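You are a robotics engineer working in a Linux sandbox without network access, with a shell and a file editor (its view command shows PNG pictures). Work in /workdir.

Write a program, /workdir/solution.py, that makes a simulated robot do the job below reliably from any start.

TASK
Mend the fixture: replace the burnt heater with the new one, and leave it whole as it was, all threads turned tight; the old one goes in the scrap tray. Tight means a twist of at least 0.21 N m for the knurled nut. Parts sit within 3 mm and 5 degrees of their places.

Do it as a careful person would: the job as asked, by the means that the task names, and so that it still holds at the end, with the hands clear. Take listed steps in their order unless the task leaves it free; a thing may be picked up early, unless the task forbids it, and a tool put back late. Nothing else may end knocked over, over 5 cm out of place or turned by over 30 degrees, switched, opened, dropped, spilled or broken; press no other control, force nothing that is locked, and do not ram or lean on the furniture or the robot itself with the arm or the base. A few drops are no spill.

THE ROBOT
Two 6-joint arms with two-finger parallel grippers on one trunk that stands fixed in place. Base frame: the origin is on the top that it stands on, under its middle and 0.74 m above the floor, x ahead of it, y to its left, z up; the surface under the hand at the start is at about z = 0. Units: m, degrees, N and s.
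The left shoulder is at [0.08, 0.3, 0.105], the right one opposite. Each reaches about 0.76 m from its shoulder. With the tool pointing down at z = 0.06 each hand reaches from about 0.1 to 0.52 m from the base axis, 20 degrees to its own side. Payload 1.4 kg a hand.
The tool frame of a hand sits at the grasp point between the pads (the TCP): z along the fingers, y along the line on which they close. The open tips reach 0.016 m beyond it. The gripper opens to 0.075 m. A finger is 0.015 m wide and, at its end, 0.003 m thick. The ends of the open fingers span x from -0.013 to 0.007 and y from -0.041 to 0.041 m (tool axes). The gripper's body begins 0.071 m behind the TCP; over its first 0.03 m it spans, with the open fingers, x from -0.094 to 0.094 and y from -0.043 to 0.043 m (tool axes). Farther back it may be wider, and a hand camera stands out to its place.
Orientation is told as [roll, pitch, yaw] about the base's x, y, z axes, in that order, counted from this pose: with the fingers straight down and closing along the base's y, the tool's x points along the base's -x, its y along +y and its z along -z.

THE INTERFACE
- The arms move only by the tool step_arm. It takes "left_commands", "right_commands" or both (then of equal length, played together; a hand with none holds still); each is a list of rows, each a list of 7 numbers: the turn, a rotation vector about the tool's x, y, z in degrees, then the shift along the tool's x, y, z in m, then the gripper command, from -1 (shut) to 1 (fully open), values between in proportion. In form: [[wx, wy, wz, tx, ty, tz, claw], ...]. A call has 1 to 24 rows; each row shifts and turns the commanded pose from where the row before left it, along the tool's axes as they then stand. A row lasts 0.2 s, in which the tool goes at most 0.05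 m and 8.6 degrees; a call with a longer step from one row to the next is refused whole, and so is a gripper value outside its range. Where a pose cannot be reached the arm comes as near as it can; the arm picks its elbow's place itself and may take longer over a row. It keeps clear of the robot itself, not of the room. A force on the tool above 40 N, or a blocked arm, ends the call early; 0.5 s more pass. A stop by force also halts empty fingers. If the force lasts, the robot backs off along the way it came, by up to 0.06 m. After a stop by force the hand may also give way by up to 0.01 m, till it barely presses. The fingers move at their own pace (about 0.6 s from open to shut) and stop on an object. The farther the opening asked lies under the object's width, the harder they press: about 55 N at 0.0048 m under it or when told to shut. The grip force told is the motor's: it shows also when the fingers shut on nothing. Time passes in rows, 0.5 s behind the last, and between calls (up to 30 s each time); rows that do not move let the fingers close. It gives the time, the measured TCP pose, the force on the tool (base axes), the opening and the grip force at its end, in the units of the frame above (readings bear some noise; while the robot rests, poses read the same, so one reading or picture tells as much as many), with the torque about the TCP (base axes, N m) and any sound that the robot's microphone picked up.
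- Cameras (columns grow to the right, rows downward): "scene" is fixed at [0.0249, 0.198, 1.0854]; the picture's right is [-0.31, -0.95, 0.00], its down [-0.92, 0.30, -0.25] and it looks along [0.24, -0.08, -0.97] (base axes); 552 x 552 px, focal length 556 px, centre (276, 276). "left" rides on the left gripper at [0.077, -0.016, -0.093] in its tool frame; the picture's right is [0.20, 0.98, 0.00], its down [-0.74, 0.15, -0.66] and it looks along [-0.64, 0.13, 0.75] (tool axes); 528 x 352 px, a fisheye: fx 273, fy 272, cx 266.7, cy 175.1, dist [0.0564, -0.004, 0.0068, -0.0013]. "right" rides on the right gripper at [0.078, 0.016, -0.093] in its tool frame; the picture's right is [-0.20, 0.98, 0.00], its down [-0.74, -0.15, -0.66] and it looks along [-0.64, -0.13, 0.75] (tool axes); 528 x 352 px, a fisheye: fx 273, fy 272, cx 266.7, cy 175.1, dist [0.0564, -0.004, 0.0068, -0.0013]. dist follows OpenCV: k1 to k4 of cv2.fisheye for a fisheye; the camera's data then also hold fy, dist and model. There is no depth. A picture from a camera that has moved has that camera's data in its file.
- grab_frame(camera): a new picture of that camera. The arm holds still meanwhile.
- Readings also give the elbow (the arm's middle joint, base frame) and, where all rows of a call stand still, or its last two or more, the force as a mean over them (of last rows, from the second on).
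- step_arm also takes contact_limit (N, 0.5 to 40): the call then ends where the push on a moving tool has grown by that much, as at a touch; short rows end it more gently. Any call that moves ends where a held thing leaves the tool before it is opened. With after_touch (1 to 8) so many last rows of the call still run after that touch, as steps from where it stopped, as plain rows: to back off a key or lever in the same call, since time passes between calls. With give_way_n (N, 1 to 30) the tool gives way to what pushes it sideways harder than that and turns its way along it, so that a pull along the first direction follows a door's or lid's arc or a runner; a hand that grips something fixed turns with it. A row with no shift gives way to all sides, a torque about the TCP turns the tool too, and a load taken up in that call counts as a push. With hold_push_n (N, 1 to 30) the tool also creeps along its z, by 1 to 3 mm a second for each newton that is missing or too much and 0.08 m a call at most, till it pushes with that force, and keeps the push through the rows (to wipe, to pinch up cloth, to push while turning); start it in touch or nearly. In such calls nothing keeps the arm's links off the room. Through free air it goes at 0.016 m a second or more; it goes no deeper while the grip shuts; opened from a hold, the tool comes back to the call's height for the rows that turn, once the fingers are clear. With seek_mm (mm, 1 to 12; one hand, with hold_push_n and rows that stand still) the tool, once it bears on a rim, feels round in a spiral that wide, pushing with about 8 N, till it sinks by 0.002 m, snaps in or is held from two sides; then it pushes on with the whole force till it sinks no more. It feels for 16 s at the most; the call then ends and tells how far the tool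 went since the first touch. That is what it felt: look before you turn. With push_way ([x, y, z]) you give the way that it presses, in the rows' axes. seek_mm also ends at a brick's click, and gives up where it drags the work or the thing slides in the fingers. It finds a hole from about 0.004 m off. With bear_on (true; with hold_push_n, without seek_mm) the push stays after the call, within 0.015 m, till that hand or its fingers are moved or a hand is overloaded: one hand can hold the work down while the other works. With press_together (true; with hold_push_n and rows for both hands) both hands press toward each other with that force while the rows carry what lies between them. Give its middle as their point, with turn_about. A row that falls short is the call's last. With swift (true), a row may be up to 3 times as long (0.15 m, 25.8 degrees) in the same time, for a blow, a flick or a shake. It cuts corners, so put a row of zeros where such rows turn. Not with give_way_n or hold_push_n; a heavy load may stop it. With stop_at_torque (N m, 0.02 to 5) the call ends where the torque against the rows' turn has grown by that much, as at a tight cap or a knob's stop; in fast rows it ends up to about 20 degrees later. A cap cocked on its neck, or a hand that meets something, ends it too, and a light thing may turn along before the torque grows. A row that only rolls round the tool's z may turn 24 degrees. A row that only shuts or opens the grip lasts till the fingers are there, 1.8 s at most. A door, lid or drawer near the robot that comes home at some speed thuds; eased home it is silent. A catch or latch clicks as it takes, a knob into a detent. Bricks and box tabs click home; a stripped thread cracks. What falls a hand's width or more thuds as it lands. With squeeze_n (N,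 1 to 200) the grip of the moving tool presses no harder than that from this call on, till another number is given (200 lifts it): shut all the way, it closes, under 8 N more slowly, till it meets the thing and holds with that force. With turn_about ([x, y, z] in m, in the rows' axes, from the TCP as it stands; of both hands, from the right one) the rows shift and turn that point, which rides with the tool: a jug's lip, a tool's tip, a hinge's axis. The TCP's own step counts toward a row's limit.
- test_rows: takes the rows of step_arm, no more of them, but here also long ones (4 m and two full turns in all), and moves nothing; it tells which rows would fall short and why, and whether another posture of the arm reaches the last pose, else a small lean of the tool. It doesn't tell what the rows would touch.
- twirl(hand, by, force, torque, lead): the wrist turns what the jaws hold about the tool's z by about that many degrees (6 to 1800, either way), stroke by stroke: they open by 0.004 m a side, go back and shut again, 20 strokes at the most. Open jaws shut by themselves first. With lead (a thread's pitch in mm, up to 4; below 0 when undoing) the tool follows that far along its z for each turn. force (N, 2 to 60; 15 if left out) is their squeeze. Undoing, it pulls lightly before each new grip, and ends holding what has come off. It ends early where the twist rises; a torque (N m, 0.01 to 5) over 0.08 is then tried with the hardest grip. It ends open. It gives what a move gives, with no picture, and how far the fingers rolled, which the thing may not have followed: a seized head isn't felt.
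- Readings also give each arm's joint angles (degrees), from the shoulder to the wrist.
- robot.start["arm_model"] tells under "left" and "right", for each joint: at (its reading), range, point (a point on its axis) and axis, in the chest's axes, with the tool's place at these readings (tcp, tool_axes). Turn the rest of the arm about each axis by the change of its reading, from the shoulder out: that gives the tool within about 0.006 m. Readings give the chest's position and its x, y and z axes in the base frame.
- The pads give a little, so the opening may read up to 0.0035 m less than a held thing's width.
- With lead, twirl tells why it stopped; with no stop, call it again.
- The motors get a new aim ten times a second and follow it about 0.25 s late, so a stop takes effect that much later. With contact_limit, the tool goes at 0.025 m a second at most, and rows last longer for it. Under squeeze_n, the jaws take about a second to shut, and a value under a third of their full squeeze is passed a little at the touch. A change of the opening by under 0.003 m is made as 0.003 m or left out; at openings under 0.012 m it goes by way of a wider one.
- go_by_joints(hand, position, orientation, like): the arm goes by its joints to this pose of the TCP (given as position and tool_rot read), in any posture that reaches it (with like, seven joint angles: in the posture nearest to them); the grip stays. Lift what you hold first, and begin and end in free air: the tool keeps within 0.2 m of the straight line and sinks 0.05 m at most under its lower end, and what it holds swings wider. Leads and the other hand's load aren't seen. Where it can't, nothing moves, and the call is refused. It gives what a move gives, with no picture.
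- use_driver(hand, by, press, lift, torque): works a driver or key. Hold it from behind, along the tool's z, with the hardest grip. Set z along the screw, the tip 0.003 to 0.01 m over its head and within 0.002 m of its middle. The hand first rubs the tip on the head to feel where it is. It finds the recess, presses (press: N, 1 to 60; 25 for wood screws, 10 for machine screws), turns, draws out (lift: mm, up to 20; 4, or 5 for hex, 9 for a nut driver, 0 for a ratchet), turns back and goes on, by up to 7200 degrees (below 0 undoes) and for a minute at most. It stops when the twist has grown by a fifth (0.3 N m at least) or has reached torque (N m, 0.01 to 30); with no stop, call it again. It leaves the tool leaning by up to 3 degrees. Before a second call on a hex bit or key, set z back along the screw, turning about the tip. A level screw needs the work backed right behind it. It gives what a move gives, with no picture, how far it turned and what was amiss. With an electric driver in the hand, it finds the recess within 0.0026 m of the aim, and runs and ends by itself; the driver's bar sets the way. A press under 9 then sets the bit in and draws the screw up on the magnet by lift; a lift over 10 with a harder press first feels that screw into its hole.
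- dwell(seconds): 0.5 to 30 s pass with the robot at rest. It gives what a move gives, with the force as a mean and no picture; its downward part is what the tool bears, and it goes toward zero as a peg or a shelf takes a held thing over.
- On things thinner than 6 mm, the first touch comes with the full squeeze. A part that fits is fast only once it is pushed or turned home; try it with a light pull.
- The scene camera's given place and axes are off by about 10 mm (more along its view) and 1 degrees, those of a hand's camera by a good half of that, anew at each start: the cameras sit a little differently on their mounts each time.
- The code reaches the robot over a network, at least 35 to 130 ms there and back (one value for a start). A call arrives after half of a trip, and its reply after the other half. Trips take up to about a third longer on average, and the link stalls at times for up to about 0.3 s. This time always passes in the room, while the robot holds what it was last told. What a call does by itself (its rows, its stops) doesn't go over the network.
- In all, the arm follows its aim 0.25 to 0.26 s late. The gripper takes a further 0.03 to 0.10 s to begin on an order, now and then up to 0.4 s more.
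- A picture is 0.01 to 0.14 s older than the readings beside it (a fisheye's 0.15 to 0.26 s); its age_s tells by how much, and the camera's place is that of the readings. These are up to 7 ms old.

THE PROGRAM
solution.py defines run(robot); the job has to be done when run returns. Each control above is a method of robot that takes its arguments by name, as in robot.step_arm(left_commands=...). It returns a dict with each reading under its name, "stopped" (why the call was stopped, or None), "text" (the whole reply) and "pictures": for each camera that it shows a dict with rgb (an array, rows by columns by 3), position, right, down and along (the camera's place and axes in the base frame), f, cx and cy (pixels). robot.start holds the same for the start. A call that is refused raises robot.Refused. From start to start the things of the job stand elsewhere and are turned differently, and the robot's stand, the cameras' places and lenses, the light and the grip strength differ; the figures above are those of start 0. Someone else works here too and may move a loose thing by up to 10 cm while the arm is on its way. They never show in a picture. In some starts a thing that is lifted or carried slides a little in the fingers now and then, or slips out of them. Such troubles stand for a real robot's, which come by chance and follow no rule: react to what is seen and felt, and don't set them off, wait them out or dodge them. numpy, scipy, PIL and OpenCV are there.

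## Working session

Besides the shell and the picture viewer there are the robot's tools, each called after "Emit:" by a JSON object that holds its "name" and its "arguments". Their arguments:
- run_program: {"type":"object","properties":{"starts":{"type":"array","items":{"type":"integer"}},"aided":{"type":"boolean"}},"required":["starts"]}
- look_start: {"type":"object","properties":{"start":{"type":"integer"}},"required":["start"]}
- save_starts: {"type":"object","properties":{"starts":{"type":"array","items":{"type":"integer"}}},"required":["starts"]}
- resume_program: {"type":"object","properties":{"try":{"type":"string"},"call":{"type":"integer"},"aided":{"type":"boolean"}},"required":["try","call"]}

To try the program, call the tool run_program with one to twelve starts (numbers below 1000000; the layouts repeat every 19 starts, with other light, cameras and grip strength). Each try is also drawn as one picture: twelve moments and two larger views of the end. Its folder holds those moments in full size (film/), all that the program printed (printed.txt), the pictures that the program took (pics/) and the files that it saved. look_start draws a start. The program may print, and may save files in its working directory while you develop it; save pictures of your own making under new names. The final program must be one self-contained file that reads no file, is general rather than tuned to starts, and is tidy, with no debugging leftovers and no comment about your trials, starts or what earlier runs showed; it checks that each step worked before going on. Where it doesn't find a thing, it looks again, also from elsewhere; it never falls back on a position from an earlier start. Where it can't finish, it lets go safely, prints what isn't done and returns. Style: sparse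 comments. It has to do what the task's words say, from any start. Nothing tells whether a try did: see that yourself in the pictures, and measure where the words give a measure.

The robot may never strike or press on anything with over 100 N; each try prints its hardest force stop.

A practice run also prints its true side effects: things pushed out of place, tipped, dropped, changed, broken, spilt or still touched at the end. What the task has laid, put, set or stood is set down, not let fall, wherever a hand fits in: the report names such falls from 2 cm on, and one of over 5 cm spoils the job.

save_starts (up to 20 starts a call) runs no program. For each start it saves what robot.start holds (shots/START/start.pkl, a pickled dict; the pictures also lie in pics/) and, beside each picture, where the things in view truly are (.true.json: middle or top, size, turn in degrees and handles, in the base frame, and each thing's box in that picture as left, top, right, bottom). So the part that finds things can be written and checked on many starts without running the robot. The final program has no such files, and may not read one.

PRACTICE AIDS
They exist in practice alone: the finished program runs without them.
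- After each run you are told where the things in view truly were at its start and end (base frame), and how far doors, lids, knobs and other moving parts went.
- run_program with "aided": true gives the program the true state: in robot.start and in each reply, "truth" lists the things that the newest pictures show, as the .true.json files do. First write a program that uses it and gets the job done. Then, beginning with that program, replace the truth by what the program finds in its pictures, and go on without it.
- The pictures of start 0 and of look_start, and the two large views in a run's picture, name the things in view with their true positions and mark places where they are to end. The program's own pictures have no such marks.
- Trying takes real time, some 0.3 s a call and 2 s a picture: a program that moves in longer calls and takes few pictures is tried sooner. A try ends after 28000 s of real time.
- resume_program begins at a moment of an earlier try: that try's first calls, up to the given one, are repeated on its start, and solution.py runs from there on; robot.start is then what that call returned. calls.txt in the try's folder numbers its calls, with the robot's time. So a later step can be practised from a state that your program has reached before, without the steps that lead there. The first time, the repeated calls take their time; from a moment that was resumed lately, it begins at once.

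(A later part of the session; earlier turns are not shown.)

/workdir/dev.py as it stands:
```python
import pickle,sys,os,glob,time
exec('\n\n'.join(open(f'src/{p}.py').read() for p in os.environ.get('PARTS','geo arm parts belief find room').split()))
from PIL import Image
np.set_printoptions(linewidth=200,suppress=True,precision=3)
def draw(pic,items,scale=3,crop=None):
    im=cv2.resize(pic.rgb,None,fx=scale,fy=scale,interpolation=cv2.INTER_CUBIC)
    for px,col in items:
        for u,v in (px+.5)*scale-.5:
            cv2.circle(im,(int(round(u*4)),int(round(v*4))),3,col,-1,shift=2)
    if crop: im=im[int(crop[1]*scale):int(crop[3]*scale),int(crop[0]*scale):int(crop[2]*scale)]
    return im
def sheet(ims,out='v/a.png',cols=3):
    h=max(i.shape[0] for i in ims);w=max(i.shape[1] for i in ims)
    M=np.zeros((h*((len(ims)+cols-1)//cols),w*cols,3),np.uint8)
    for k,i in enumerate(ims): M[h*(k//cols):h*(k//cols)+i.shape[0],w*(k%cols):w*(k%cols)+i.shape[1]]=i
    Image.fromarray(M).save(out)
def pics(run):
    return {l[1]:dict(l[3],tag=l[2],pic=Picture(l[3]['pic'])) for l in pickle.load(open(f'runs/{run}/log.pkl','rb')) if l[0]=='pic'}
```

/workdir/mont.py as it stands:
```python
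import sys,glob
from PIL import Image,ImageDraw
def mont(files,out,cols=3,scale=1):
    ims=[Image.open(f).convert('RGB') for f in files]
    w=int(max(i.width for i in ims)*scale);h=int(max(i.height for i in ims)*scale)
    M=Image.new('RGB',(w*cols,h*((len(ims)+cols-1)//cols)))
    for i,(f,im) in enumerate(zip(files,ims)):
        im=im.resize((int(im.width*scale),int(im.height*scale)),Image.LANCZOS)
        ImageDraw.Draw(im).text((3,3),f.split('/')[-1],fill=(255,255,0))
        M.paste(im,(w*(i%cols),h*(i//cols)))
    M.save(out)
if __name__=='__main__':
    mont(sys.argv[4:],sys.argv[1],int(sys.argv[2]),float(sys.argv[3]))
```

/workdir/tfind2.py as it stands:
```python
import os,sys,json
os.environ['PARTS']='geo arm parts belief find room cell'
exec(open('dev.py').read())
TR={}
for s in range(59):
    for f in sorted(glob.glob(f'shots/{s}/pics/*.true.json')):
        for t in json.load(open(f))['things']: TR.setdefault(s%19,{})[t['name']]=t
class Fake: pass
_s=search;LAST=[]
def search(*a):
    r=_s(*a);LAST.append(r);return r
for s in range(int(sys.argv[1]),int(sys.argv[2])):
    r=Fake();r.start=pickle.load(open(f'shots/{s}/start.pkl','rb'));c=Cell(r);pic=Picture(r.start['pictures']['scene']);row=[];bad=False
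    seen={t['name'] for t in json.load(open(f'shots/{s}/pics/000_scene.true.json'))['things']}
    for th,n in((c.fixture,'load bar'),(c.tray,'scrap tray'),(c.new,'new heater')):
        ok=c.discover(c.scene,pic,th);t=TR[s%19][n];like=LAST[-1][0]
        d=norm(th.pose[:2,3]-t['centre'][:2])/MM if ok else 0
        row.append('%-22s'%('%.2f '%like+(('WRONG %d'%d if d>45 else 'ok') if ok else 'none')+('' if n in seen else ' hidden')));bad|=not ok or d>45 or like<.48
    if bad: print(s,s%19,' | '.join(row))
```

Emit:
{"name": "save_starts", "arguments": {"starts": [2060,2061,2062,2063,2064,2065,2066,2067,2068,2069,2070,2071,2072,2073,2074,2075,2076,2077,2078,2079]}}

```text
shots/2060: start.pkl, pics/000_scene.true.json, pics/000_right.true.json, pics/000_left.true.json
shots/2061: start.pkl, pics/000_scene.true.json, pics/000_right.true.json, pics/000_left.true.json
shots/2062: start.pkl, pics/000_scene.true.json, pics/000_right.true.json, pics/000_left.true.json
shots/2063: start.pkl, pics/000_scene.true.json, pics/000_right.true.json, pics/000_left.true.json
shots/2064: start.pkl, pics/000_scene.true.json, pics/000_right.true.json, pics/000_left.true.json
shots/2065: start.pkl, pics/000_scene.true.json, pics/000_right.true.json, pics/000_left.true.json
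shots/2066: start.pkl, pics/000_scene.true.json, pics/000_right.true.json, pics/000_left.true.json
shots/2067: start.pkl, pics/000_scene.true.json, pics/000_right.true.json, pics/000_left.true.json
shots/2068: start.pkl, pics/000_scene.true.json, pics/000_right.true.json, pics/000_left.true.json
shots/2069: start.pkl, pics/000_scene.true.json, pics/000_right.true.json, pics/000_left.true.json
shots/2070: start.pkl, pics/000_scene.true.json, pics/000_right.true.json, pics/000_left.true.json
shots/2071: start.pkl, pics/000_scene.true.json, pics/000_right.true.json, pics/000_left.true.json
shots/2072: start.pkl, pics/000_scene.true.json, pics/000_right.true.json, pics/000_left.true.json
shots/2073: start.pkl, pics/000_scene.true.json, pics/000_right.true.json, pics/000_left.true.json
shots/2074: start.pkl, pics/000_scene.true.json, pics/000_right.true.json, pics/000_left.true.json
shots/2075: start.pkl, pics/000_scene.true.json, pics/000_right.true.json, pics/000_left.true.json
shots/2076: start.pkl, pics/000_scene.true.json, pics/000_right.true.json, pics/000_left.true.json
shots/2077: start.pkl, pics/000_scene.true.json, pics/000_right.true.json, pics/000_left.true.json
shots/2078: start.pkl, pics/000_scene.true.json, pics/000_right.true.json, pics/000_left.true.json
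shots/2079: start.pkl, pics/000_scene.true.json, pics/000_right.true.json, pics/000_left.true.json
```

Emit:
{"name": "save_starts", "arguments": {"starts": [2080,2081,2082,2083,2084,2085,2086,2087,2088,2089,2090,2091,2092,2093,2094,2095,2096,2097,2098,2099]}}

```text
shots/2080: start.pkl, pics/000_scene.true.json, pics/000_right.true.json, pics/000_left.true.json
shots/2081: start.pkl, pics/000_scene.true.json, pics/000_right.true.json, pics/000_left.true.json
shots/2082: start.pkl, pics/000_scene.true.json, pics/000_right.true.json, pics/000_left.true.json
shots/2083: start.pkl, pics/000_scene.true.json, pics/000_right.true.json, pics/000_left.true.json
shots/2084: start.pkl, pics/000_scene.true.json, pics/000_right.true.json, pics/000_left.true.json
shots/2085: start.pkl, pics/000_scene.true.json, pics/000_right.true.json, pics/000_left.true.json
shots/2086: start.pkl, pics/000_scene.true.json, pics/000_right.true.json, pics/000_left.true.json
shots/2087: start.pkl, pics/000_scene.true.json, pics/000_right.true.json, pics/000_left.true.json
shots/2088: start.pkl, pics/000_scene.true.json, pics/000_right.true.json, pics/000_left.true.json
shots/2089: start.pkl, pics/000_scene.true.json, pics/000_right.true.json, pics/000_left.true.json
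shots/2090: start.pkl, pics/000_scene.true.json, pics/000_right.true.json, pics/000_left.true.json
shots/2091: start.pkl, pics/000_scene.true.json, pics/000_right.true.json, pics/000_left.true.json
shots/2092: start.pkl, pics/000_scene.true.json, pics/000_right.true.json, pics/000_left.true.json
shots/2093: start.pkl, pics/000_scene.true.json, pics/000_right.true.json, pics/000_left.true.json
shots/2094: start.pkl, pics/000_scene.true.json, pics/000_right.true.json, pics/000_left.true.json
shots/2095: start.pkl, pics/000_scene.true.json, pics/000_right.true.json, pics/000_left.true.json
shots/2096: start.pkl, pics/000_scene.true.json, pics/000_right.true.json, pics/000_left.true.json
shots/2097: start.pkl, pics/000_scene.true.json, pics/000_right.true.json, pics/000_left.true.json
shots/2098: start.pkl, pics/000_scene.true.json, pics/000_right.true.json, pics/000_left.true.json
shots/2099: start.pkl, pics/000_scene.true.json, pics/000_right.true.json, pics/000_left.true.json
```

```bash
cd /workdir && (python3 tfind2.py 2020 2060 > /tmp/b1 & python3 tfind2.py 2060 2100 > /tmp/b2; wait); cat /tmp/b1 /tmp/b2
```

```text
2022 8 0.61 ok                | 0.44 ok                | 0.50 ok               
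2024 10 0.28 none              | 0.67 ok                | 0.21 none             
2030 16 0.49 ok                | 0.43 ok                | 0.40 ok               
2031 17 0.63 ok                | 0.41 ok                | 0.36 none             
2032 18 0.64 ok                | 0.00 none              | 0.64 ok               
2033 0 0.30 none              | 0.69 ok                | 0.14 none             
2035 2 0.64 ok                | 0.00 none              | 0.75 ok               
2037 4 0.44 ok                | 0.78 ok                | 0.60 ok               
2038 5 0.52 ok                | 0.00 none              | 0.62 ok               
2041 8 0.58 ok                | 0.38 ok                | 0.32 none             
2044 11 0.62 ok                | 0.68 ok                | 0.47 ok               
2046 13 0.49 ok                | 0.64 ok                | 0.26 none             
2049 16 0.52 ok                | 0.32 none              | 0.30 none             
2051 18 0.66 ok                | 0.44 ok                | 0.75 ok               
2052 0 0.44 ok                | 0.66 ok                | 0.07 none             
2055 3 0.45 ok                | 0.77 ok                | 0.67 ok               
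2056 4 0.39 ok                | 0.63 ok                | 0.54 ok               
2060 8 0.64 ok                | 0.42 ok                | 0.56 ok               
2062 10 0.49 ok                | 0.70 ok                | 0.48 ok               
2065 13 0.57 ok                | 0.02 none              | 0.14 none             
2066 14 0.63 ok                | 0.76 ok                | 0.45 ok               
2069 17 0.45 ok                | 0.75 ok                | 0.74 ok               
2070 18 0.67 ok                | 0.19 none              | 0.60 ok               
2071 0 0.62 ok                | 0.63 ok                | 0.45 ok               
2079 8 0.65 ok                | 0.12 none              | 0.19 none             
2081 10 0.37 none              | 0.70 ok                | 0.45 ok               
2082 11 0.50 ok                | 0.31 none              | 0.46 ok               
2087 16 0.50 ok                | 0.54 ok                | 0.41 ok               
2089 18 0.68 ok                | 0.20 none              | 0.62 ok               
2090 0 0.67 ok                | 0.61 ok                | 0.47 ok               
2093 3 0.49 ok                | 0.73 ok                | 0.38 none             
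2094 4 0.53 ok                | 0.05 none              | 0.19 none             
2097 7 0.14 none              | 0.66 ok                | 0.51 ok               
2098 8 0.62 ok                | 0.32 none              | 0.49 ok               
```

```bash
cd /workdir && for s in 2024 2033 2081 2097 2032 2035 2065 2094; do cp shots/$s/pics/000_scene.png /tmp/s$s.png; done; python3 mont.py v/a.png 4 0.9 /tmp/s2024.png /tmp/s2033.png /tmp/s2081.png /tmp/s2097.png /tmp/s2032.png /tmp/s2035.png /tmp/s2065.png /tmp/s2094.png
```

```text
(no output)
```

View /workdir/v/a.png

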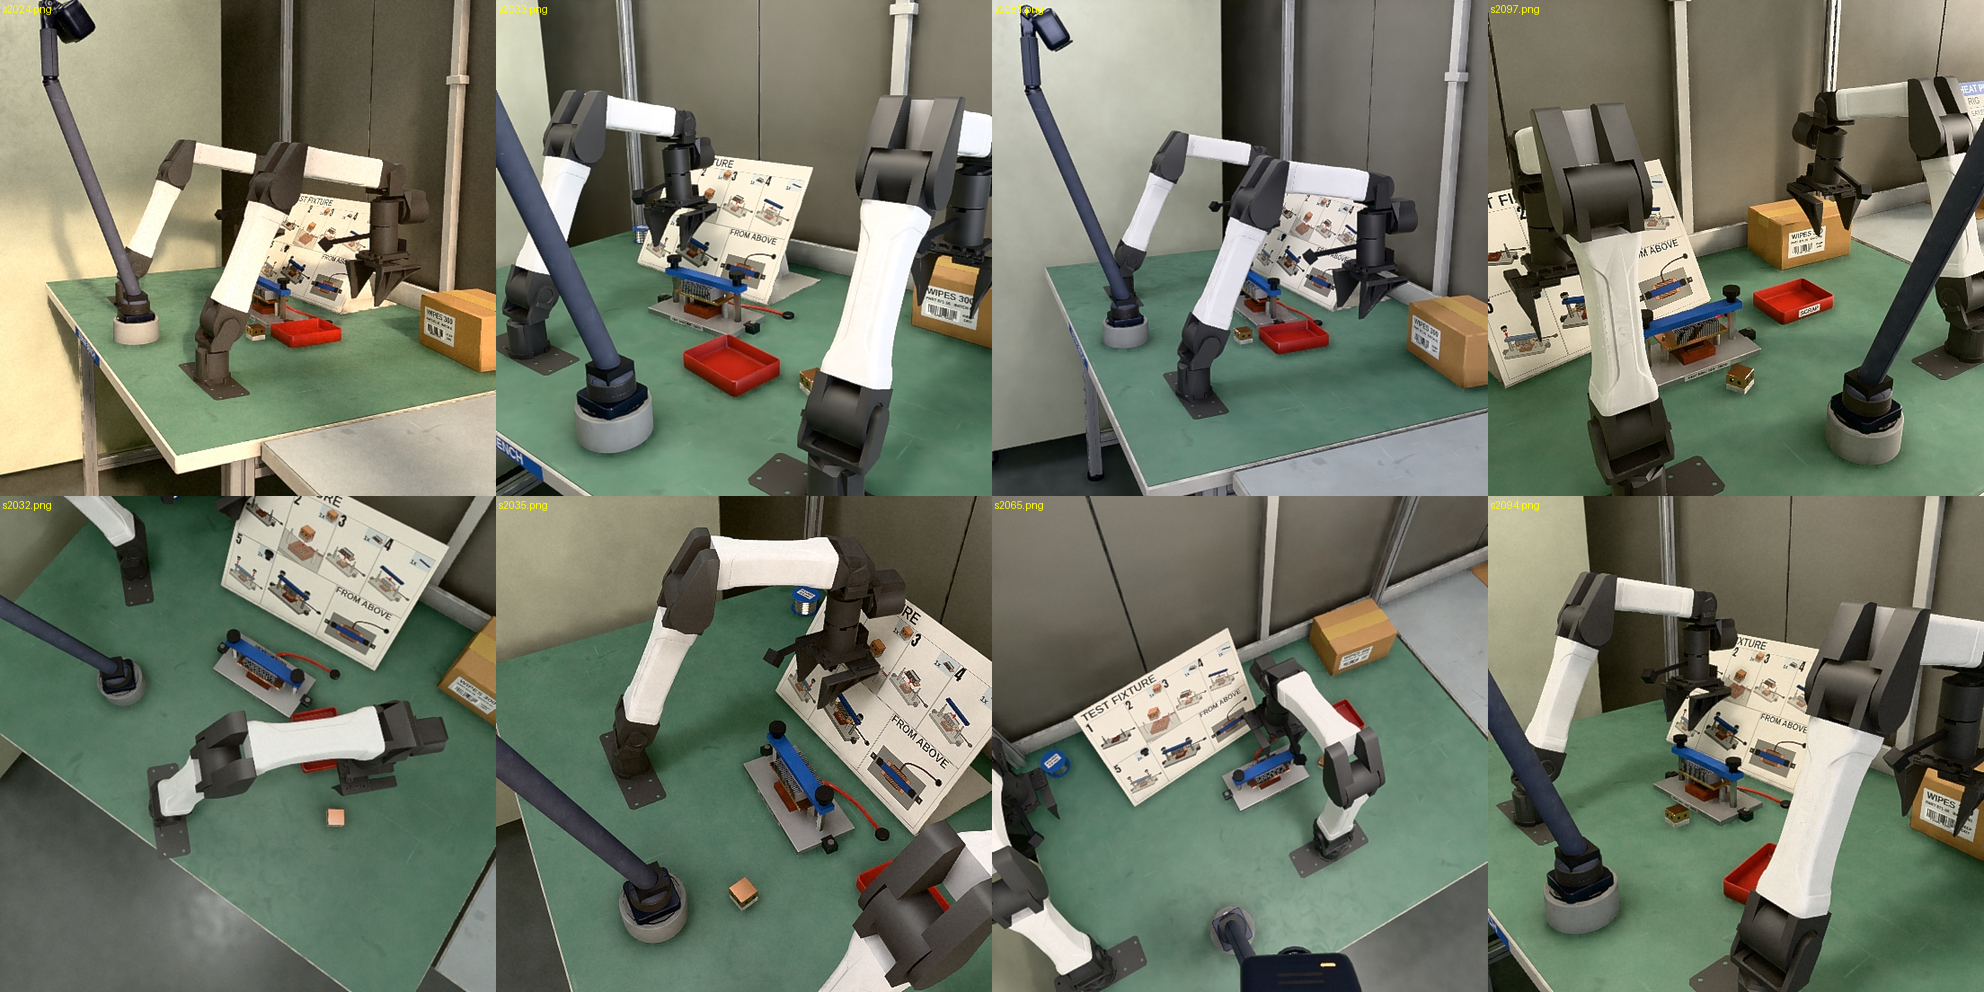

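Emit:
{"name": "run_program", "arguments": {"starts": [2024,2033,2081,2097,2003,2032,2035,2049,2065,2079,2094,2052], "aided": true}}

```text
start 2024: the program ran to its end; ended at 1314 s after 761 calls; force stops 0; side effects: none; picture: runs/034_start2024/film.png
truly, at the start (base frame, m): new heater middle [0.24, -0.108, 0.014], turned -178.0 degrees; sample heat sink middle [0.35, 0.05, 0.059], turned -90.0 degrees; load bar middle [0.35, 0.05, 0.079], turned -90.0 degrees; knurled nut middle [0.35, 0.13, 0.097], turned -90.0 degrees; knurled nut middle [0.35, -0.03, 0.097], turned -90.0 degrees; burnt heater middle [0.35, 0.05, 0.032], turned -90.0 degrees; mend scrap top [0.34, -0.157, 0.004], turned -180.0 degrees; scrap tray middle [0.34, -0.157, 0.014], turned -180.0 degrees; fixture leaflet middle [0.588, 0.202, 0.133], turned -83.0 degrees; wipe carton middle [0.615, -0.39, 0.055], turned -94.0 degrees
truly, at the end (base frame, m): new heater middle [0.35, 0.05, 0.032], turned -90.0 degrees; sample heat sink middle [0.35, 0.05, 0.06], turned -90.0 degrees; load bar middle [0.35, 0.05, 0.079], turned -90.0 degrees; knurled nut middle [0.35, 0.13, 0.097], turned -4.0 degrees; knurled nut middle [0.35, -0.03, 0.097], turned 31.0 degrees; burnt heater middle [0.337, -0.157, 0.018], turned -180.0 degrees; mend scrap top [0.34, -0.157, 0.004], turned -180.0 degrees; scrap tray middle [0.34, -0.157, 0.014], turned -180.0 degrees; fixture leaflet middle [0.588, 0.202, 0.133], turned -83.0 degrees; wipe carton middle [0.615, -0.39, 0.055], turned -94.0 degrees
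calls 761 sim 1313.8 real 1511

start 2033: the program ran to its end; ended at 1232 s after 698 calls; force stops 0; side effects: none; picture: runs/034_start2033/film.png
truly, at the start (base frame, m): new heater middle [0.244, -0.161, 0.014], turned -27.0 degrees; sample heat sink middle [0.35, 0.15, 0.059], turned -90.0 degrees; load bar middle [0.35, 0.15, 0.079], turned -90.0 degrees; knurled nut middle [0.35, 0.23, 0.097], turned -90.0 degrees; knurled nut middle [0.35, 0.07, 0.097], turned -90.0 degrees; burnt heater middle [0.35, 0.15, 0.032], turned -90.0 degrees; mend scrap top [0.214, -0.025, 0.004], turned 80.0 degrees; fixture leaflet middle [0.57, 0.286, 0.133], turned -94.0 degrees; wipe carton middle [0.615, -0.29, 0.055], turned -94.0 degrees; scrap tray middle [0.214, -0.025, 0.014], turned 80.0 degrees; solder spool middle [0.64, 0.64, 0.02], turned -70.0 degrees
truly, at the end (base frame, m): new heater middle [0.35, 0.15, 0.032], turned -180.0 degrees; sample heat sink middle [0.35, 0.15, 0.06], turned -90.0 degrees; load bar middle [0.35, 0.15, 0.079], turned -90.0 degrees; knurled nut middle [0.35, 0.23, 0.097], turned -21.0 degrees; knurled nut middle [0.35, 0.07, 0.097], turned 27.0 degrees; burnt heater middle [0.216, -0.026, 0.018], turned 169.0 degrees; mend scrap top [0.214, -0.025, 0.004], turned 80.0 degrees; fixture leaflet middle [0.57, 0.286, 0.133], turned -94.0 degrees; scrap tray middle [0.214, -0.025, 0.014], turned 80.0 degrees; wipe carton middle [0.615, -0.29, 0.055], turned -94.0 degrees
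calls 698 sim 1232.0 real 1433

start 2081: the program ran to its end; ended at 1267 s after 702 calls; force stops 0; side effects: none; picture: runs/034_start2081/film.png
truly, at the start (base frame, m): new heater middle [0.24, -0.108, 0.014], turned -178.0 degrees; sample heat sink middle [0.35, 0.05, 0.059], turned -90.0 degrees; load bar middle [0.35, 0.05, 0.079], turned -90.0 degrees; knurled nut middle [0.35, 0.13, 0.097], turned -90.0 degrees; knurled nut middle [0.35, -0.03, 0.097], turned -90.0 degrees; burnt heater middle [0.35, 0.05, 0.032], turned -90.0 degrees; mend scrap top [0.34, -0.157, 0.004], turned -180.0 degrees; scrap tray middle [0.34, -0.157, 0.014], turned -180.0 degrees; fixture leaflet middle [0.588, 0.202, 0.133], turned -83.0 degrees; wipe carton middle [0.615, -0.39, 0.055], turned -94.0 degrees
truly, at the end (base frame, m): new heater middle [0.349, 0.05, 0.032], turned -90.0 degrees; sample heat sink middle [0.35, 0.05, 0.06], turned -90.0 degrees; load bar middle [0.35, 0.051, 0.079], turned -90.0 degrees; knurled nut middle [0.35, 0.13, 0.097], turned -16.0 degrees; knurled nut middle [0.35, -0.03, 0.097], turned 51.0 degrees; burnt heater middle [0.338, -0.158, 0.018], turned -180.0 degrees; mend scrap top [0.34, -0.157, 0.004], turned -180.0 degrees; scrap tray middle [0.34, -0.157, 0.014], turned -180.0 degrees; fixture leaflet middle [0.588, 0.202, 0.133], turned -83.0 degrees; wipe carton middle [0.615, -0.39, 0.055], turned -94.0 degrees
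Trying again: the new heater wasn't where expected
calls 702 sim 1267.0 real 1474

start 2097: the program ran to its end; ended at 1276 s after 722 calls; force stops 0; side effects: none; picture: runs/034_start2097/film.png
truly, at the start (base frame, m): new heater middle [0.189, 0.075, 0.014], turned -61.0 degrees; sample heat sink middle [0.3, 0.1, 0.059], turned -90.0 degrees; load bar middle [0.3, 0.1, 0.079], turned -90.0 degrees; knurled nut middle [0.3, 0.18, 0.097], turned -90.0 degrees; knurled nut middle [0.3, 0.02, 0.097], turned -90.0 degrees; burnt heater middle [0.3, 0.1, 0.032], turned -90.0 degrees; mend scrap top [0.35, -0.155, 0.004], turned -90.0 degrees; wipe carton middle [0.565, -0.34, 0.055], turned -94.0 degrees; scrap tray middle [0.35, -0.155, 0.014], turned -90.0 degrees; fixture leaflet middle [0.514, 0.194, 0.133], turned -79.0 degrees; solder spool middle [0.59, 0.59, 0.02], turned -70.0 degrees
truly, at the end (base frame, m): new heater middle [0.299, 0.101, 0.032], turned 90.0 degrees; sample heat sink middle [0.3, 0.1, 0.06], turned -90.0 degrees; load bar middle [0.3, 0.1, 0.079], turned -90.0 degrees; knurled nut middle [0.3, 0.02, 0.097], turned 24.0 degrees; burnt heater middle [0.35, -0.155, 0.018], turned 90.0 degrees; mend scrap top [0.35, -0.155, 0.004], turned -90.0 degrees; scrap tray middle [0.35, -0.155, 0.014], turned -90.0 degrees; wipe carton middle [0.565, -0.34, 0.055], turned -94.0 degrees; fixture leaflet middle [0.514, 0.194, 0.133], turned -79.0 degrees
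calls 722 sim 1275.5 real 1457

start 2003: the program ran to its end; ended at 1165 s after 626 calls; force stops 0; side effects: none; picture: runs/034_start2003/film.png
truly, at the start (base frame, m): new heater middle [0.363, -0.48, 0.014], turned 65.0 degrees; sample heat sink middle [0.35, -0.2, 0.059], turned -90.0 degrees; load bar middle [0.35, -0.2, 0.079], turned -90.0 degrees; knurled nut middle [0.35, -0.12, 0.097], turned -90.0 degrees; knurled nut middle [0.35, -0.28, 0.097], turned -90.0 degrees; burnt heater middle [0.35, -0.2, 0.032], turned -90.0 degrees; mend scrap top [0.228, -0.352, 0.004], turned -172.0 degrees; scrap tray middle [0.228, -0.352, 0.014], turned -172.0 degrees; solder spool middle [0.64, 0.29, 0.02], turned -70.0 degrees; fixture leaflet middle [0.54, -0.052, 0.133], turned -78.0 degrees; wipe carton middle [0.615, -0.64, 0.055], turned -94.0 degrees
truly, at the end (base frame, m): new heater middle [0.35, -0.2, 0.032], turned 90.0 degrees; sample heat sink middle [0.35, -0.2, 0.06], turned -90.0 degrees; load bar middle [0.35, -0.201, 0.079], turned -90.0 degrees; knurled nut middle [0.35, -0.12, 0.097], turned -25.0 degrees; knurled nut middle [0.35, -0.28, 0.097], turned 27.0 degrees; burnt heater middle [0.226, -0.352, 0.018], turned -82.0 degrees; mend scrap top [0.228, -0.352, 0.004], turned -172.0 degrees; scrap tray middle [0.228, -0.352, 0.014], turned -172.0 degrees; solder spool middle [0.64, 0.29, 0.02], turned -70.0 degrees; fixture leaflet middle [0.54, -0.052, 0.133], turned -78.0 degrees
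Trying again: the new heater wasn't where expected
calls 626 sim 1165.4 real 1366

start 2032: the program ran to its end; ended at 1168 s after 656 calls; force stops 0; side effects: none; picture: runs/034_start2032/film.png
truly, at the start (base frame, m): new heater middle [0.402, -0.381, 0.014], turned -102.0 degrees; sample heat sink middle [0.318, -0.035, 0.059], turned -45.0 degrees; load bar middle [0.318, -0.035, 0.079], turned -45.0 degrees; knurled nut middle [0.262, 0.021, 0.097], turned -45.0 degrees; knurled nut middle [0.375, -0.092, 0.097], turned -45.0 degrees; burnt heater middle [0.318, -0.035, 0.032], turned -45.0 degrees; mend scrap top [0.406, -0.211, 0.004], turned 90.0 degrees; scrap tray middle [0.406, -0.211, 0.014], turned 90.0 degrees; fixture leaflet middle [0.479, 0.142, 0.133], turned -43.0 degrees; solder spool middle [0.177, 0.516, 0.02], turned -25.0 degrees; wipe carton middle [0.817, -0.159, 0.055], turned -49.0 degrees
truly, at the end (base frame, m): new heater middle [0.318, -0.036, 0.032], turned -45.0 degrees; sample heat sink middle [0.319, -0.035, 0.06], turned -45.0 degrees; load bar middle [0.319, -0.036, 0.079], turned -45.0 degrees; knurled nut middle [0.262, 0.021, 0.097], turned 23.0 degrees; knurled nut middle [0.375, -0.092, 0.097], turned 72.0 degrees; burnt heater middle [0.404, -0.21, 0.018], turned -89.0 degrees; mend scrap top [0.406, -0.211, 0.004], turned 90.0 degrees; scrap tray middle [0.406, -0.211, 0.014], turned 90.0 degrees; fixture leaflet middle [0.479, 0.142, 0.133], turned -43.0 degrees; solder spool middle [0.177, 0.516, 0.02], turned -25.0 degrees
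calls 656 sim 1167.7 real 1397

start 2035: the program ran to its end; ended at 1262 s after 694 calls; force stops 0; side effects: none; picture: runs/034_start2035/film.png
truly, at the start (base frame, m): new heater middle [0.132, -0.037, 0.014], turned 103.0 degrees; sample heat sink middle [0.3, 0.1, 0.059], turned -90.0 degrees; load bar middle [0.3, 0.1, 0.079], turned -90.0 degrees; knurled nut middle [0.3, 0.18, 0.097], turned -90.0 degrees; knurled nut middle [0.3, 0.02, 0.097], turned -90.0 degrees; mend scrap top [0.35, -0.155, 0.004], turned -90.0 degrees; fixture leaflet middle [0.511, 0.162, 0.133], turned -84.0 degrees; wipe carton middle [0.565, -0.34, 0.055], turned -94.0 degrees; scrap tray middle [0.35, -0.155, 0.014], turned -90.0 degrees; solder spool middle [0.59, 0.59, 0.02], turned -70.0 degrees
truly, at the end (base frame, m): sample heat sink middle [0.3, 0.1, 0.06], turned -91.0 degrees; load bar middle [0.301, 0.1, 0.079], turned -90.0 degrees; knurled nut middle [0.3, 0.18, 0.097], turned -26.0 degrees; knurled nut middle [0.3, 0.02, 0.097], turned -4.0 degrees; burnt heater middle [0.35, -0.156, 0.018], turned 179.0 degrees; mend scrap top [0.35, -0.155, 0.004], turned -90.0 degrees; scrap tray middle [0.35, -0.155, 0.014], turned -90.0 degrees; fixture leaflet middle [0.511, 0.162, 0.133], turned -84.0 degrees; wipe carton middle [0.565, -0.34, 0.055], turned -94.0 degrees; solder spool middle [0.59, 0.59, 0.02], turned -70.0 degrees
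calls 694 sim 1261.6 real 1439

start 2049: the program ran to its end; ended at 1120 s after 633 calls; force stops 0; side effects: none; picture: runs/034_start2049/film.png
truly, at the start (base frame, m): new heater middle [0.267, -0.476, 0.014], turned 145.0 degrees; sample heat sink middle [0.35, -0.25, 0.059], turned -90.0 degrees; load bar middle [0.35, -0.25, 0.079], turned -90.0 degrees; knurled nut middle [0.35, -0.17, 0.097], turned -90.0 degrees; knurled nut middle [0.35, -0.33, 0.097], turned -90.0 degrees; mend scrap top [0.4, -0.505, 0.004], turned -90.0 degrees; scrap tray middle [0.4, -0.505, 0.014], turned -90.0 degrees; fixture leaflet middle [0.562, -0.106, 0.133], turned -78.0 degrees; solder spool middle [0.64, 0.24, 0.02], turned -70.0 degrees
truly, at the end (base frame, m): new heater middle [0.349, -0.25, 0.032], turned 180.0 degrees; sample heat sink middle [0.35, -0.25, 0.06], turned -90.0 degrees; load bar middle [0.35, -0.251, 0.079], turned -90.0 degrees; knurled nut middle [0.35, -0.17, 0.097], turned -15.0 degrees; knurled nut middle [0.35, -0.33, 0.097], turned 12.0 degrees; burnt heater middle [0.404, -0.504, 0.018], turned -90.0 degrees; mend scrap top [0.4, -0.505, 0.004], turned -90.0 degrees; solder spool middle [0.64, 0.24, 0.02], turned -70.0 degrees; scrap tray middle [0.4, -0.505, 0.014], turned -90.0 degrees; fixture leaflet middle [0.562, -0.106, 0.133], turned -78.0 degrees
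calls 633 sim 1120.0 real 1316

start 2065: the program ran to its end; ended at 1166 s after 622 calls; force stops 0; side effects: none; picture: runs/034_start2065/film.png
truly, at the start (base frame, m): new heater middle [0.259, -0.414, 0.014], turned 122.0 degrees; sample heat sink middle [0.3, -0.25, 0.059], turned -90.0 degrees; load bar middle [0.3, -0.25, 0.079], turned -90.0 degrees; knurled nut middle [0.3, -0.17, 0.097], turned -90.0 degrees; knurled nut middle [0.3, -0.33, 0.097], turned -90.0 degrees; mend scrap top [0.35, -0.505, 0.004], turned -90.0 degrees; solder spool middle [0.59, 0.24, 0.02], turned -70.0 degrees; scrap tray middle [0.35, -0.505, 0.014], turned -90.0 degrees; fixture leaflet middle [0.514, -0.098, 0.133], turned -81.0 degrees
truly, at the end (base frame, m): new heater middle [0.299, -0.25, 0.032], turned -180.0 degrees; sample heat sink middle [0.3, -0.25, 0.06], turned -90.0 degrees; load bar middle [0.3, -0.251, 0.079], turned -90.0 degrees; knurled nut middle [0.3, -0.17, 0.097], turned -15.0 degrees; knurled nut middle [0.3, -0.33, 0.097], turned 14.0 degrees; burnt heater middle [0.354, -0.504, 0.018], turned -89.0 degrees; mend scrap top [0.35, -0.505, 0.004], turned -90.0 degrees; solder spool middle [0.59, 0.24, 0.02], turned -70.0 degrees; scrap tray middle [0.35, -0.505, 0.014], turned -90.0 degrees; fixture leaflet middle [0.514, -0.098, 0.133], turned -81.0 degrees
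Trying again: the heat sink wasn't where expected
calls 622 sim 1165.8 real 1378

start 2079: the program ran to its end; ended at 1200 s after 629 calls; force stops 0; side effects: none; picture: runs/034_start2079/film.png
truly, at the start (base frame, m): new heater middle [0.363, -0.48, 0.014], turned 65.0 degrees; sample heat sink middle [0.35, -0.2, 0.059], turned -90.0 degrees; load bar middle [0.35, -0.2, 0.079], turned -90.0 degrees; knurled nut middle [0.35, -0.12, 0.097], turned -90.0 degrees; knurled nut middle [0.35, -0.28, 0.097], turned -90.0 degrees; mend scrap top [0.228, -0.352, 0.004], turned -172.0 degrees; scrap tray middle [0.228, -0.352, 0.014], turned -172.0 degrees; solder spool middle [0.64, 0.29, 0.02], turned -70.0 degrees; fixture leaflet middle [0.54, -0.052, 0.133], turned -78.0 degrees; wipe carton middle [0.615, -0.64, 0.055], turned -94.0 degrees
truly, at the end (base frame, m): sample heat sink middle [0.35, -0.2, 0.06], turned -90.0 degrees; load bar middle [0.35, -0.2, 0.079], turned -90.0 degrees; knurled nut middle [0.35, -0.12, 0.097], turned -25.0 degrees; knurled nut middle [0.35, -0.28, 0.097], turned 27.0 degrees; burnt heater middle [0.225, -0.352, 0.018], turned -172.0 degrees; mend scrap top [0.228, -0.352, 0.004], turned -172.0 degrees; scrap tray middle [0.228, -0.352, 0.014], turned -172.0 degrees; solder spool middle [0.64, 0.29, 0.02], turned -70.0 degrees; fixture leaflet middle [0.54, -0.052, 0.133], turned -78.0 degrees
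calls 629 sim 1200.2 real 1407

start 2094: the program ran to its end; ended at 1406 s after 815 calls; force stops 0; side effects: none; picture: runs/034_start2094/film.png
truly, at the start (base frame, m): new heater middle [0.248, 0.11, 0.014], turned -93.0 degrees; sample heat sink middle [0.35, 0.15, 0.059], turned -90.0 degrees; load bar middle [0.35, 0.15, 0.079], turned -90.0 degrees; knurled nut middle [0.35, 0.23, 0.097], turned -90.0 degrees; knurled nut middle [0.35, 0.07, 0.097], turned -90.0 degrees; burnt heater middle [0.35, 0.15, 0.032], turned -90.0 degrees; fixture leaflet middle [0.576, 0.247, 0.133], turned -88.0 degrees; wipe carton middle [0.615, -0.29, 0.055], turned -94.0 degrees; scrap tray middle [0.239, -0.141, 0.014], turned -168.0 degrees; solder spool middle [0.64, 0.64, 0.02], turned -70.0 degrees
truly, at the end (base frame, m): new heater middle [0.349, 0.15, 0.032], turned 0.0 degrees; sample heat sink middle [0.35, 0.15, 0.06], turned -90.0 degrees; load bar middle [0.35, 0.15, 0.079], turned -90.0 degrees; knurled nut middle [0.35, 0.23, 0.097], turned -21.0 degrees; knurled nut middle [0.35, 0.07, 0.097], turned 26.0 degrees; burnt heater middle [0.235, -0.141, 0.02], turned 13.0 degrees; mend scrap top [0.239, -0.141, 0.004], turned -168.0 degrees; scrap tray middle [0.239, -0.141, 0.014], turned -168.0 degrees; fixture leaflet middle [0.596, 0.25, 0.133], turned -87.0 degrees; wipe carton middle [0.615, -0.29, 0.055], turned -94.0 degrees
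  ! at [('burnt heater', [0.3506, 0.1459, 0.1572])]
  ! 288 step_arm stopped in row 5 (left hand): the held thing left the tool; the commanded pose is now the measured one []
Trying again: stopped in row 5 (left hand): the held thing left the tool; the commanded pose is now the measured one
  ! truth [('burnt heater', [0.438, 0.198, 0.016], 75.0, 90)]
  ! PERCHED 296 burnt heater False 0.04 [0. 0. 0. 0. 0. 0.] [([0.438, 0.198, 0.016], 75.0, 90)]
Trying again: the burnt heater wasn't where expected
Trying again: the burnt heater wasn't where expected
Trying again: the burnt heater wasn't where expected
Trying again: the tray wasn't where expected
  ! at [('load bar', [0.2528, 0.4148, 0.0325])]
  ! 521 step_arm stopped in row 1 (left hand): the held thing left the tool; the commanded pose is now the measured one []
Trying again: stopped in row 1 (left hand): the held thing left the tool; the commanded pose is now the measured one
  ! truth [('load bar', [0.243, 0.417, 0.006], 42.0, 0)]
calls 815 sim 1405.5 real 1576

start 2052: the program ran to its end; ended at 780 s after 431 calls; force stops 0; side effects: none; picture: runs/034_start2052/film.png
truly, at the start (base frame, m): new heater middle [0.244, -0.161, 0.014], turned -27.0 degrees; sample heat sink middle [0.35, 0.15, 0.059], turned -90.0 degrees; load bar middle [0.35, 0.15, 0.079], turned -90.0 degrees; knurled nut middle [0.35, 0.23, 0.097], turned -90.0 degrees; knurled nut middle [0.35, 0.07, 0.097], turned -90.0 degrees; burnt heater middle [0.35, 0.15, 0.032], turned -90.0 degrees; mend scrap top [0.214, -0.025, 0.004], turned 80.0 degrees; fixture leaflet middle [0.57, 0.286, 0.133], turned -94.0 degrees; wipe carton middle [0.615, -0.29, 0.055], turned -94.0 degrees; scrap tray middle [0.214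, -0.025, 0.014], turned 80.0 degrees; solder spool middle [0.64, 0.64, 0.02], turned -70.0 degrees
truly, at the end (base frame, m): new heater middle [0.349, 0.15, 0.032], turned -180.0 degrees; sample heat sink middle [0.35, 0.151, 0.06], turned -90.0 degrees; load bar middle [0.2, 0.458, 0.006], turned 28.0 degrees; knurled nut middle [0.305, 0.331, 0.012], turned -60.0 degrees; knurled nut middle [0.222, 0.134, 0.012], turned -128.0 degrees; burnt heater middle [0.213, -0.023, 0.018], turned 170.0 degrees; mend scrap top [0.214, -0.025, 0.004], turned 80.0 degrees; scrap tray middle [0.214, -0.025, 0.014], turned 80.0 degrees; fixture leaflet middle [0.57, 0.286, 0.133], turned -94.0 degrees; wipe carton middle [0.615, -0.29, 0.055], turned -94.0 degrees
Trying again: the load bar wasn't where expected
Stopped Trouble('the load bar is out of reach')
calls 431 sim 780.4 real 976
```

```bash
cd /workdir && cat runs/034_start2052/printed.txt | tail -40; echo ------; tail -60 runs/034_start2052/trace.txt
```

```text
Trying again: the load bar wasn't where expected
Stopped Trouble('the load bar is out of reach')
calls 431 sim 780.4 real 976
------
    394 l fixture NOT SEEN 0.00/0 d [0. 0. 0.] [0. 0. 0.] at [341.  102.2  25.6] v 2.0
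    394 l heat sink seen 0.53/168 d [-0.1 -0.2 -0.2] [ 0.  -0.1 -0. ] at [-0.6  0.2 25.4] v 0.5
    394 settled in 0 [0.6 0.1 0.4] [-0.  -0.1 -0. ]
    397 contact move err [-1.9 -1.8 -6. ] [-0.7  0.7  0.1] z 31.2
    399 hold 0.54 0.54/168 [ 0.5  0.1 25.4] slid [0.1 0.1 0.2] [ 0.   0.2 -0.2]
    399 l fixture NOT SEEN 0.00/0 d [0. 0. 0.] [0. 0. 0.] at [339.  104.9  37.8] v 1.9
399 726s INSERT heat sink
    402 hold 0.56 0.56/168 [ 0.9 -0.  25.5] slid [ 0.4 -0.1  0. ] [-0.1  0.6  0.1]
    402 l fixture NOT SEEN 0.61/28 d [0. 0. 0.] [0. 0. 0.] at [ -1.8   3.8 159.4] v 2.0
    406 settled in 4 [ 0.8 -0.6  0.3] [ 0.3 -0.  -0. ]
    408 hold 0.56 0.56/168 [ 0.8 -0.2 25.4] slid [ 0.3 -0.2 -0.1] [ 0.3  0.3 -0. ]
    408 l fixture seen 0.66/78 d [ 0.5  1.  -0.2] [ 0.2 -0.2 -0.1] at [ 0.8  2.  94.5] v 0.9
    412 settled in 3 [ 0.1 -0.3 -0.2] [-0.2 -0.  -0. ]
    413 hold 0.48 0.49/168 [ 0.8 -0.1 25.2] slid [ 0.2 -0.1 -0.2] [ 0.2  0.2 -0.1]
    413 l fixture seen 0.59/83 d [-0.3 -0.5 -0.1] [-0.1  0.1  0.1] at [-0.4  0.4 86.8] v 0.8
    417 settled in 4 [-0.1 -0.2 -0.1] [-0.3 -0.2  0.2]
    418 contact move err [ 0.5 -0.2  1.8] [-0.3 -0.2 -0.2] z 78.5
    419 contact move err [0.5 0.  5.2] [-0.3 -0.5  0.1] z 71.5
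419 760s LET GO heat sink
    424 l fixture seen 0.58/313 d [-0.7  0.3 -0.2] [-0.  -0.1 -0. ] at [  2.4   2.  103.5] v 0.6
    424 SEAT heat sink ['0.58/133', '0.59/133'] [ 0.2 -0.  -0.4 -0.  -0.4  0.2] expected rise 0.0 [([0.35, 0.151, 0.06], -90.0, 0)]
STEP 8 put in the load bar
424 766s TAKE load bar left
    427 l fixture seen 0.63/177 d [ 0.1 -0.7  0.6] [-0.3  0.  -0.1] at [241.2  92.3 162.1] v 1.2
    427 l load bar seen 0.79/114 d [ 0.   0.2 -0.1] [ 0.  -0.  -0.1] at [ -2.5   1.2 162. ] v 1.2
    429 l fixture seen 0.80/72 d [-0.3 -0.6 -0.1] [-0.1  0.1 -0.1] at [240.5  94.9  49.3] v 1.2
    429 l load bar NOT SEEN 0.00/184 d [0. 0. 0.] [0. 0. 0.] at [ 0.2  0.4 49.3] v 3.1
    429 l search load bar (array([141.2, 428.6]), -152)
Trying again: the load bar wasn't where expected
431 780s TAKE load bar left
Traceback (most recent call last):
  File "solution.py", line 1670, in run
    R.job = job; work(job, name)
                 ~~~~^^^^^^^^^^^
  File "solution.py", line 1678, in work
    job.persist(*step[1:])
    ~~~~~~~~~~~^^^^^^^^^^^
  File "solution.py", line 1547, in persist
    return action(*parts)
  File "solution.py", line 1508, in put_in
    self.fetch(arm, part)
    ~~~~~~~~~~^^^^^^^^^^^
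  File "solution.py", line 1278, in fetch
    self.take(arm if self.reaches(arm, part.pose, part.grasp + NEAR) else self.nearest(part.pose), part)
    ~~~~~~~~~^^^^^^^^^^^^^^^^^^^^^^^^^^^^^^^^^^^^^^^^^^^^^^^^^^^^^^^^^^^^^^^^^^^^^^^^^^^^^^^^^^^^^^^^^^^
  File "solution.py", line 1424, in take
    (self.unscrew if part in self.nuts and part in self.seated else super().take)(arm, part)
    ~~~~~~~~~~~~~~~~~~~~~~~~~~~~~~~~~~~~~~~~~~~~~~~~~~~~~~~~~~~~~~~~~~~~~~~~~~~~~^^^^^^^^^^^
  File "solution.py", line 1603, in g
    if before is not None and not hasattr(before, 'send'): print(R.n, '%.0fs' % R.last['t'], before); return f(*a, **k)
                                                                                                             ~^^^^^^^^^
  File "solution.py", line 1263, in take
    hold = self.approach(arm, part)
  File "solution.py", line 1234, in approach
    hold = self.plan_grasp(arm, part)
  File "solution.py", line 1224, in plan_grasp
    raise Trouble(f"the {part.name} is out of reach")
<run_path>.Trouble: the load bar is out of reach
Stopped Trouble('the load bar is out of reach')
calls 431 sim 780.4 real 976
```

```bash
cd /workdir && wc -l src/*.py && cat src/room.py
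```

```text
  271 src/arm.py
   77 src/belief.py
  236 src/cell.py
   74 src/find.py
  357 src/geo.py
  357 src/job.py
   15 src/main.py
   76 src/parts.py
   88 src/room.py
 1551 total
# Where there is room

CELL, CORNER, CELLS = 0.005, np.array([-0.1, -0.85]), np.array([160, 340])
LEVELS = np.array([0, 12, 25, 40, 60, 85, 115, 150, 200]) * MM
AMPLE = 0.025
REACH = 0.425


def cell_of(points):
    at = np.clip(np.rint((points[..., :2] - CORNER) / CELL).astype(int), 0, CELLS - 1)
    return at[..., 0], at[..., 1]


def underside(gap):
    """Points on the lower side of the hand, in the tool's frame."""
    points = [*lattice(np.linspace(-94, 100, 9), [-45, 0, 45], [-71]), *lattice([-69, -30, 7], [-65, 65], [-57])]
    for z, far, out in ((16, -8, 3), (3, -18, 5), (-10, -29, 8), (-30, -46, 16), (-49, -63, 24)):
        points += [*lattice(np.linspace(far, 6, 3), np.array([-1, 1]) * (gap / MM / 2 + out), [z])]
    return np.array(points) * MM


class Room:
    """How high anything may stand on each patch: no higher than the lowest line of sight to bare table."""

    def __init__(self):
        self.cells = np.c_[lattice(*map(np.arange, CELLS)) * CELL + CORNER, np.zeros(CELLS.prod())]
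        self.top = np.ones(len(self.cells))
        self.distances = None

    def carve(self, picture, camera):
        for level in LEVELS[LEVELS < camera[2, 3] - 0.04]:
            unsure = np.flatnonzero(self.top > level)
            self.top[unsure[picture.shows("bare", apply(inv(camera), self.cells[unsure] + UP * level))]] = level

    def block(self, place):
        self.top[norm(self.cells - place, axis=1) < 0.04] = 0.06

    def seen_bare(self, spots):
        return self.top.reshape(CELLS)[cell_of(spots)] == 0

    def chart(self, standing, ignored=()):
        """Works out the distances to obstacles; known things are given as (shape, pose)."""
        top, known, sky = self.top.copy(), np.zeros(len(self.top)), pose(-UP * 100)
        for shapes, counts in ((standing, 1), (ignored, 0)):
            for shape, T in shapes:
                near = np.flatnonzero(norm(self.cells[:, :2] - T[:2, 3], axis=1) < 0.17)
                rays = apply(sky, self.cells[near])
                top[near[shape.bulk(0.018).depth(sky @ T, rays) < 2]] = 0
                known[near] = np.maximum(known[near], counts * 100 * (1 - shape.bulk(0.002).depth(sky @ T, rays).clip(0, 1)))
        top = np.maximum(top, known).reshape(CELLS)
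        self.distances = np.array([cv2.distanceTransform((top <= level).astype(np.uint8), cv2.DIST_L2, 5) for level in LEVELS]) * CELL - CELL / 2

    def clearance(self, points):
        """The least sideways distance of each set of points from anything that reaches up to them."""
        level = np.searchsorted(LEVELS, points[..., 2] - 0.006).clip(1) - 1
        return self.distances[(level, *cell_of(points))].min(-1)

    def ease(self, arm, places, yaw, gap):
        """How easily the upright hand works at each place, in metres of spare room."""
        offset = places[:, :2] - arm.base
        distance, bearing = norm(offset, axis=1), np.arctan2(offset[:, 1], offset[:, 0])
        roll = np.abs(wrap(yaw - bearing))
        room = self.clearance(places[:, None] + apply(pose(yaw=yaw) @ FLIP, underside(gap)))
        strain = 0.15 * (distance - 0.36).clip(0) + 0.4 * (0.21 - distance).clip(0) + 0.002 * roll**2 + 0.002 * bearing**4
        return np.where((roll < 108 * DEG) & (distance > 0.155) & (distance < 0.45), room.clip(max=AMPLE) - strain, -np.inf)

    def spots(self, arm, part, other, shared):
        """Tool poses that set the held part down in the clear, best first; shared ones suit the other arm too."""
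        places = np.c_[lattice(np.arange(0.06, 0.5, 0.01), np.arange(-0.72, 0.72, 0.01)), np.full(44 * 144, part.grasp)]
        for user in (arm, other) if shared else (arm,):
            places = places[norm(places[:, :2] - user.base, axis=1) < REACH - 0.012]
        foot = lattice(np.linspace(-0.5, 0.5, 9), [-0.5, 0, 0.5], [0]) * part.size - UP * part.grasp
        tall = self.clearance(places[:, None] + UP * 0.14) - 0.1
        cost = 0.02 * norm(places[:, :2] - arm.tool()[:2, 3], axis=1)
        if not shared:
            cost += 0.1 * (0.45 - norm(places[:, :2] - other.base, axis=1)).clip(0, 0.08)
        gap, yaws, scores = part.size[1] + 0.02, np.arange(24) * 15 * DEG, []
        for yaw in yaws:
            around = self.clearance(places[:, None] + foot @ turn(UP * yaw).T) - 0.02
            score = self.ease(arm, places, yaw, gap) + np.minimum(np.minimum(around, tall) - AMPLE, 0) - cost
            if shared:
                score += np.max([self.ease(other, places, yaw + k * part.period, gap) for k in range(4)], 0)
            scores.append(np.where(around > -0.012, score, -np.inf))
        scores = np.array(scores)
        for index in np.argsort(-scores, None)[:200]:
            which, where = np.unravel_index(index, scores.shape)
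            if scores[which, where] > -np.inf:
                yield pose(places[where], yaw=yaws[which]) @ FLIP
```

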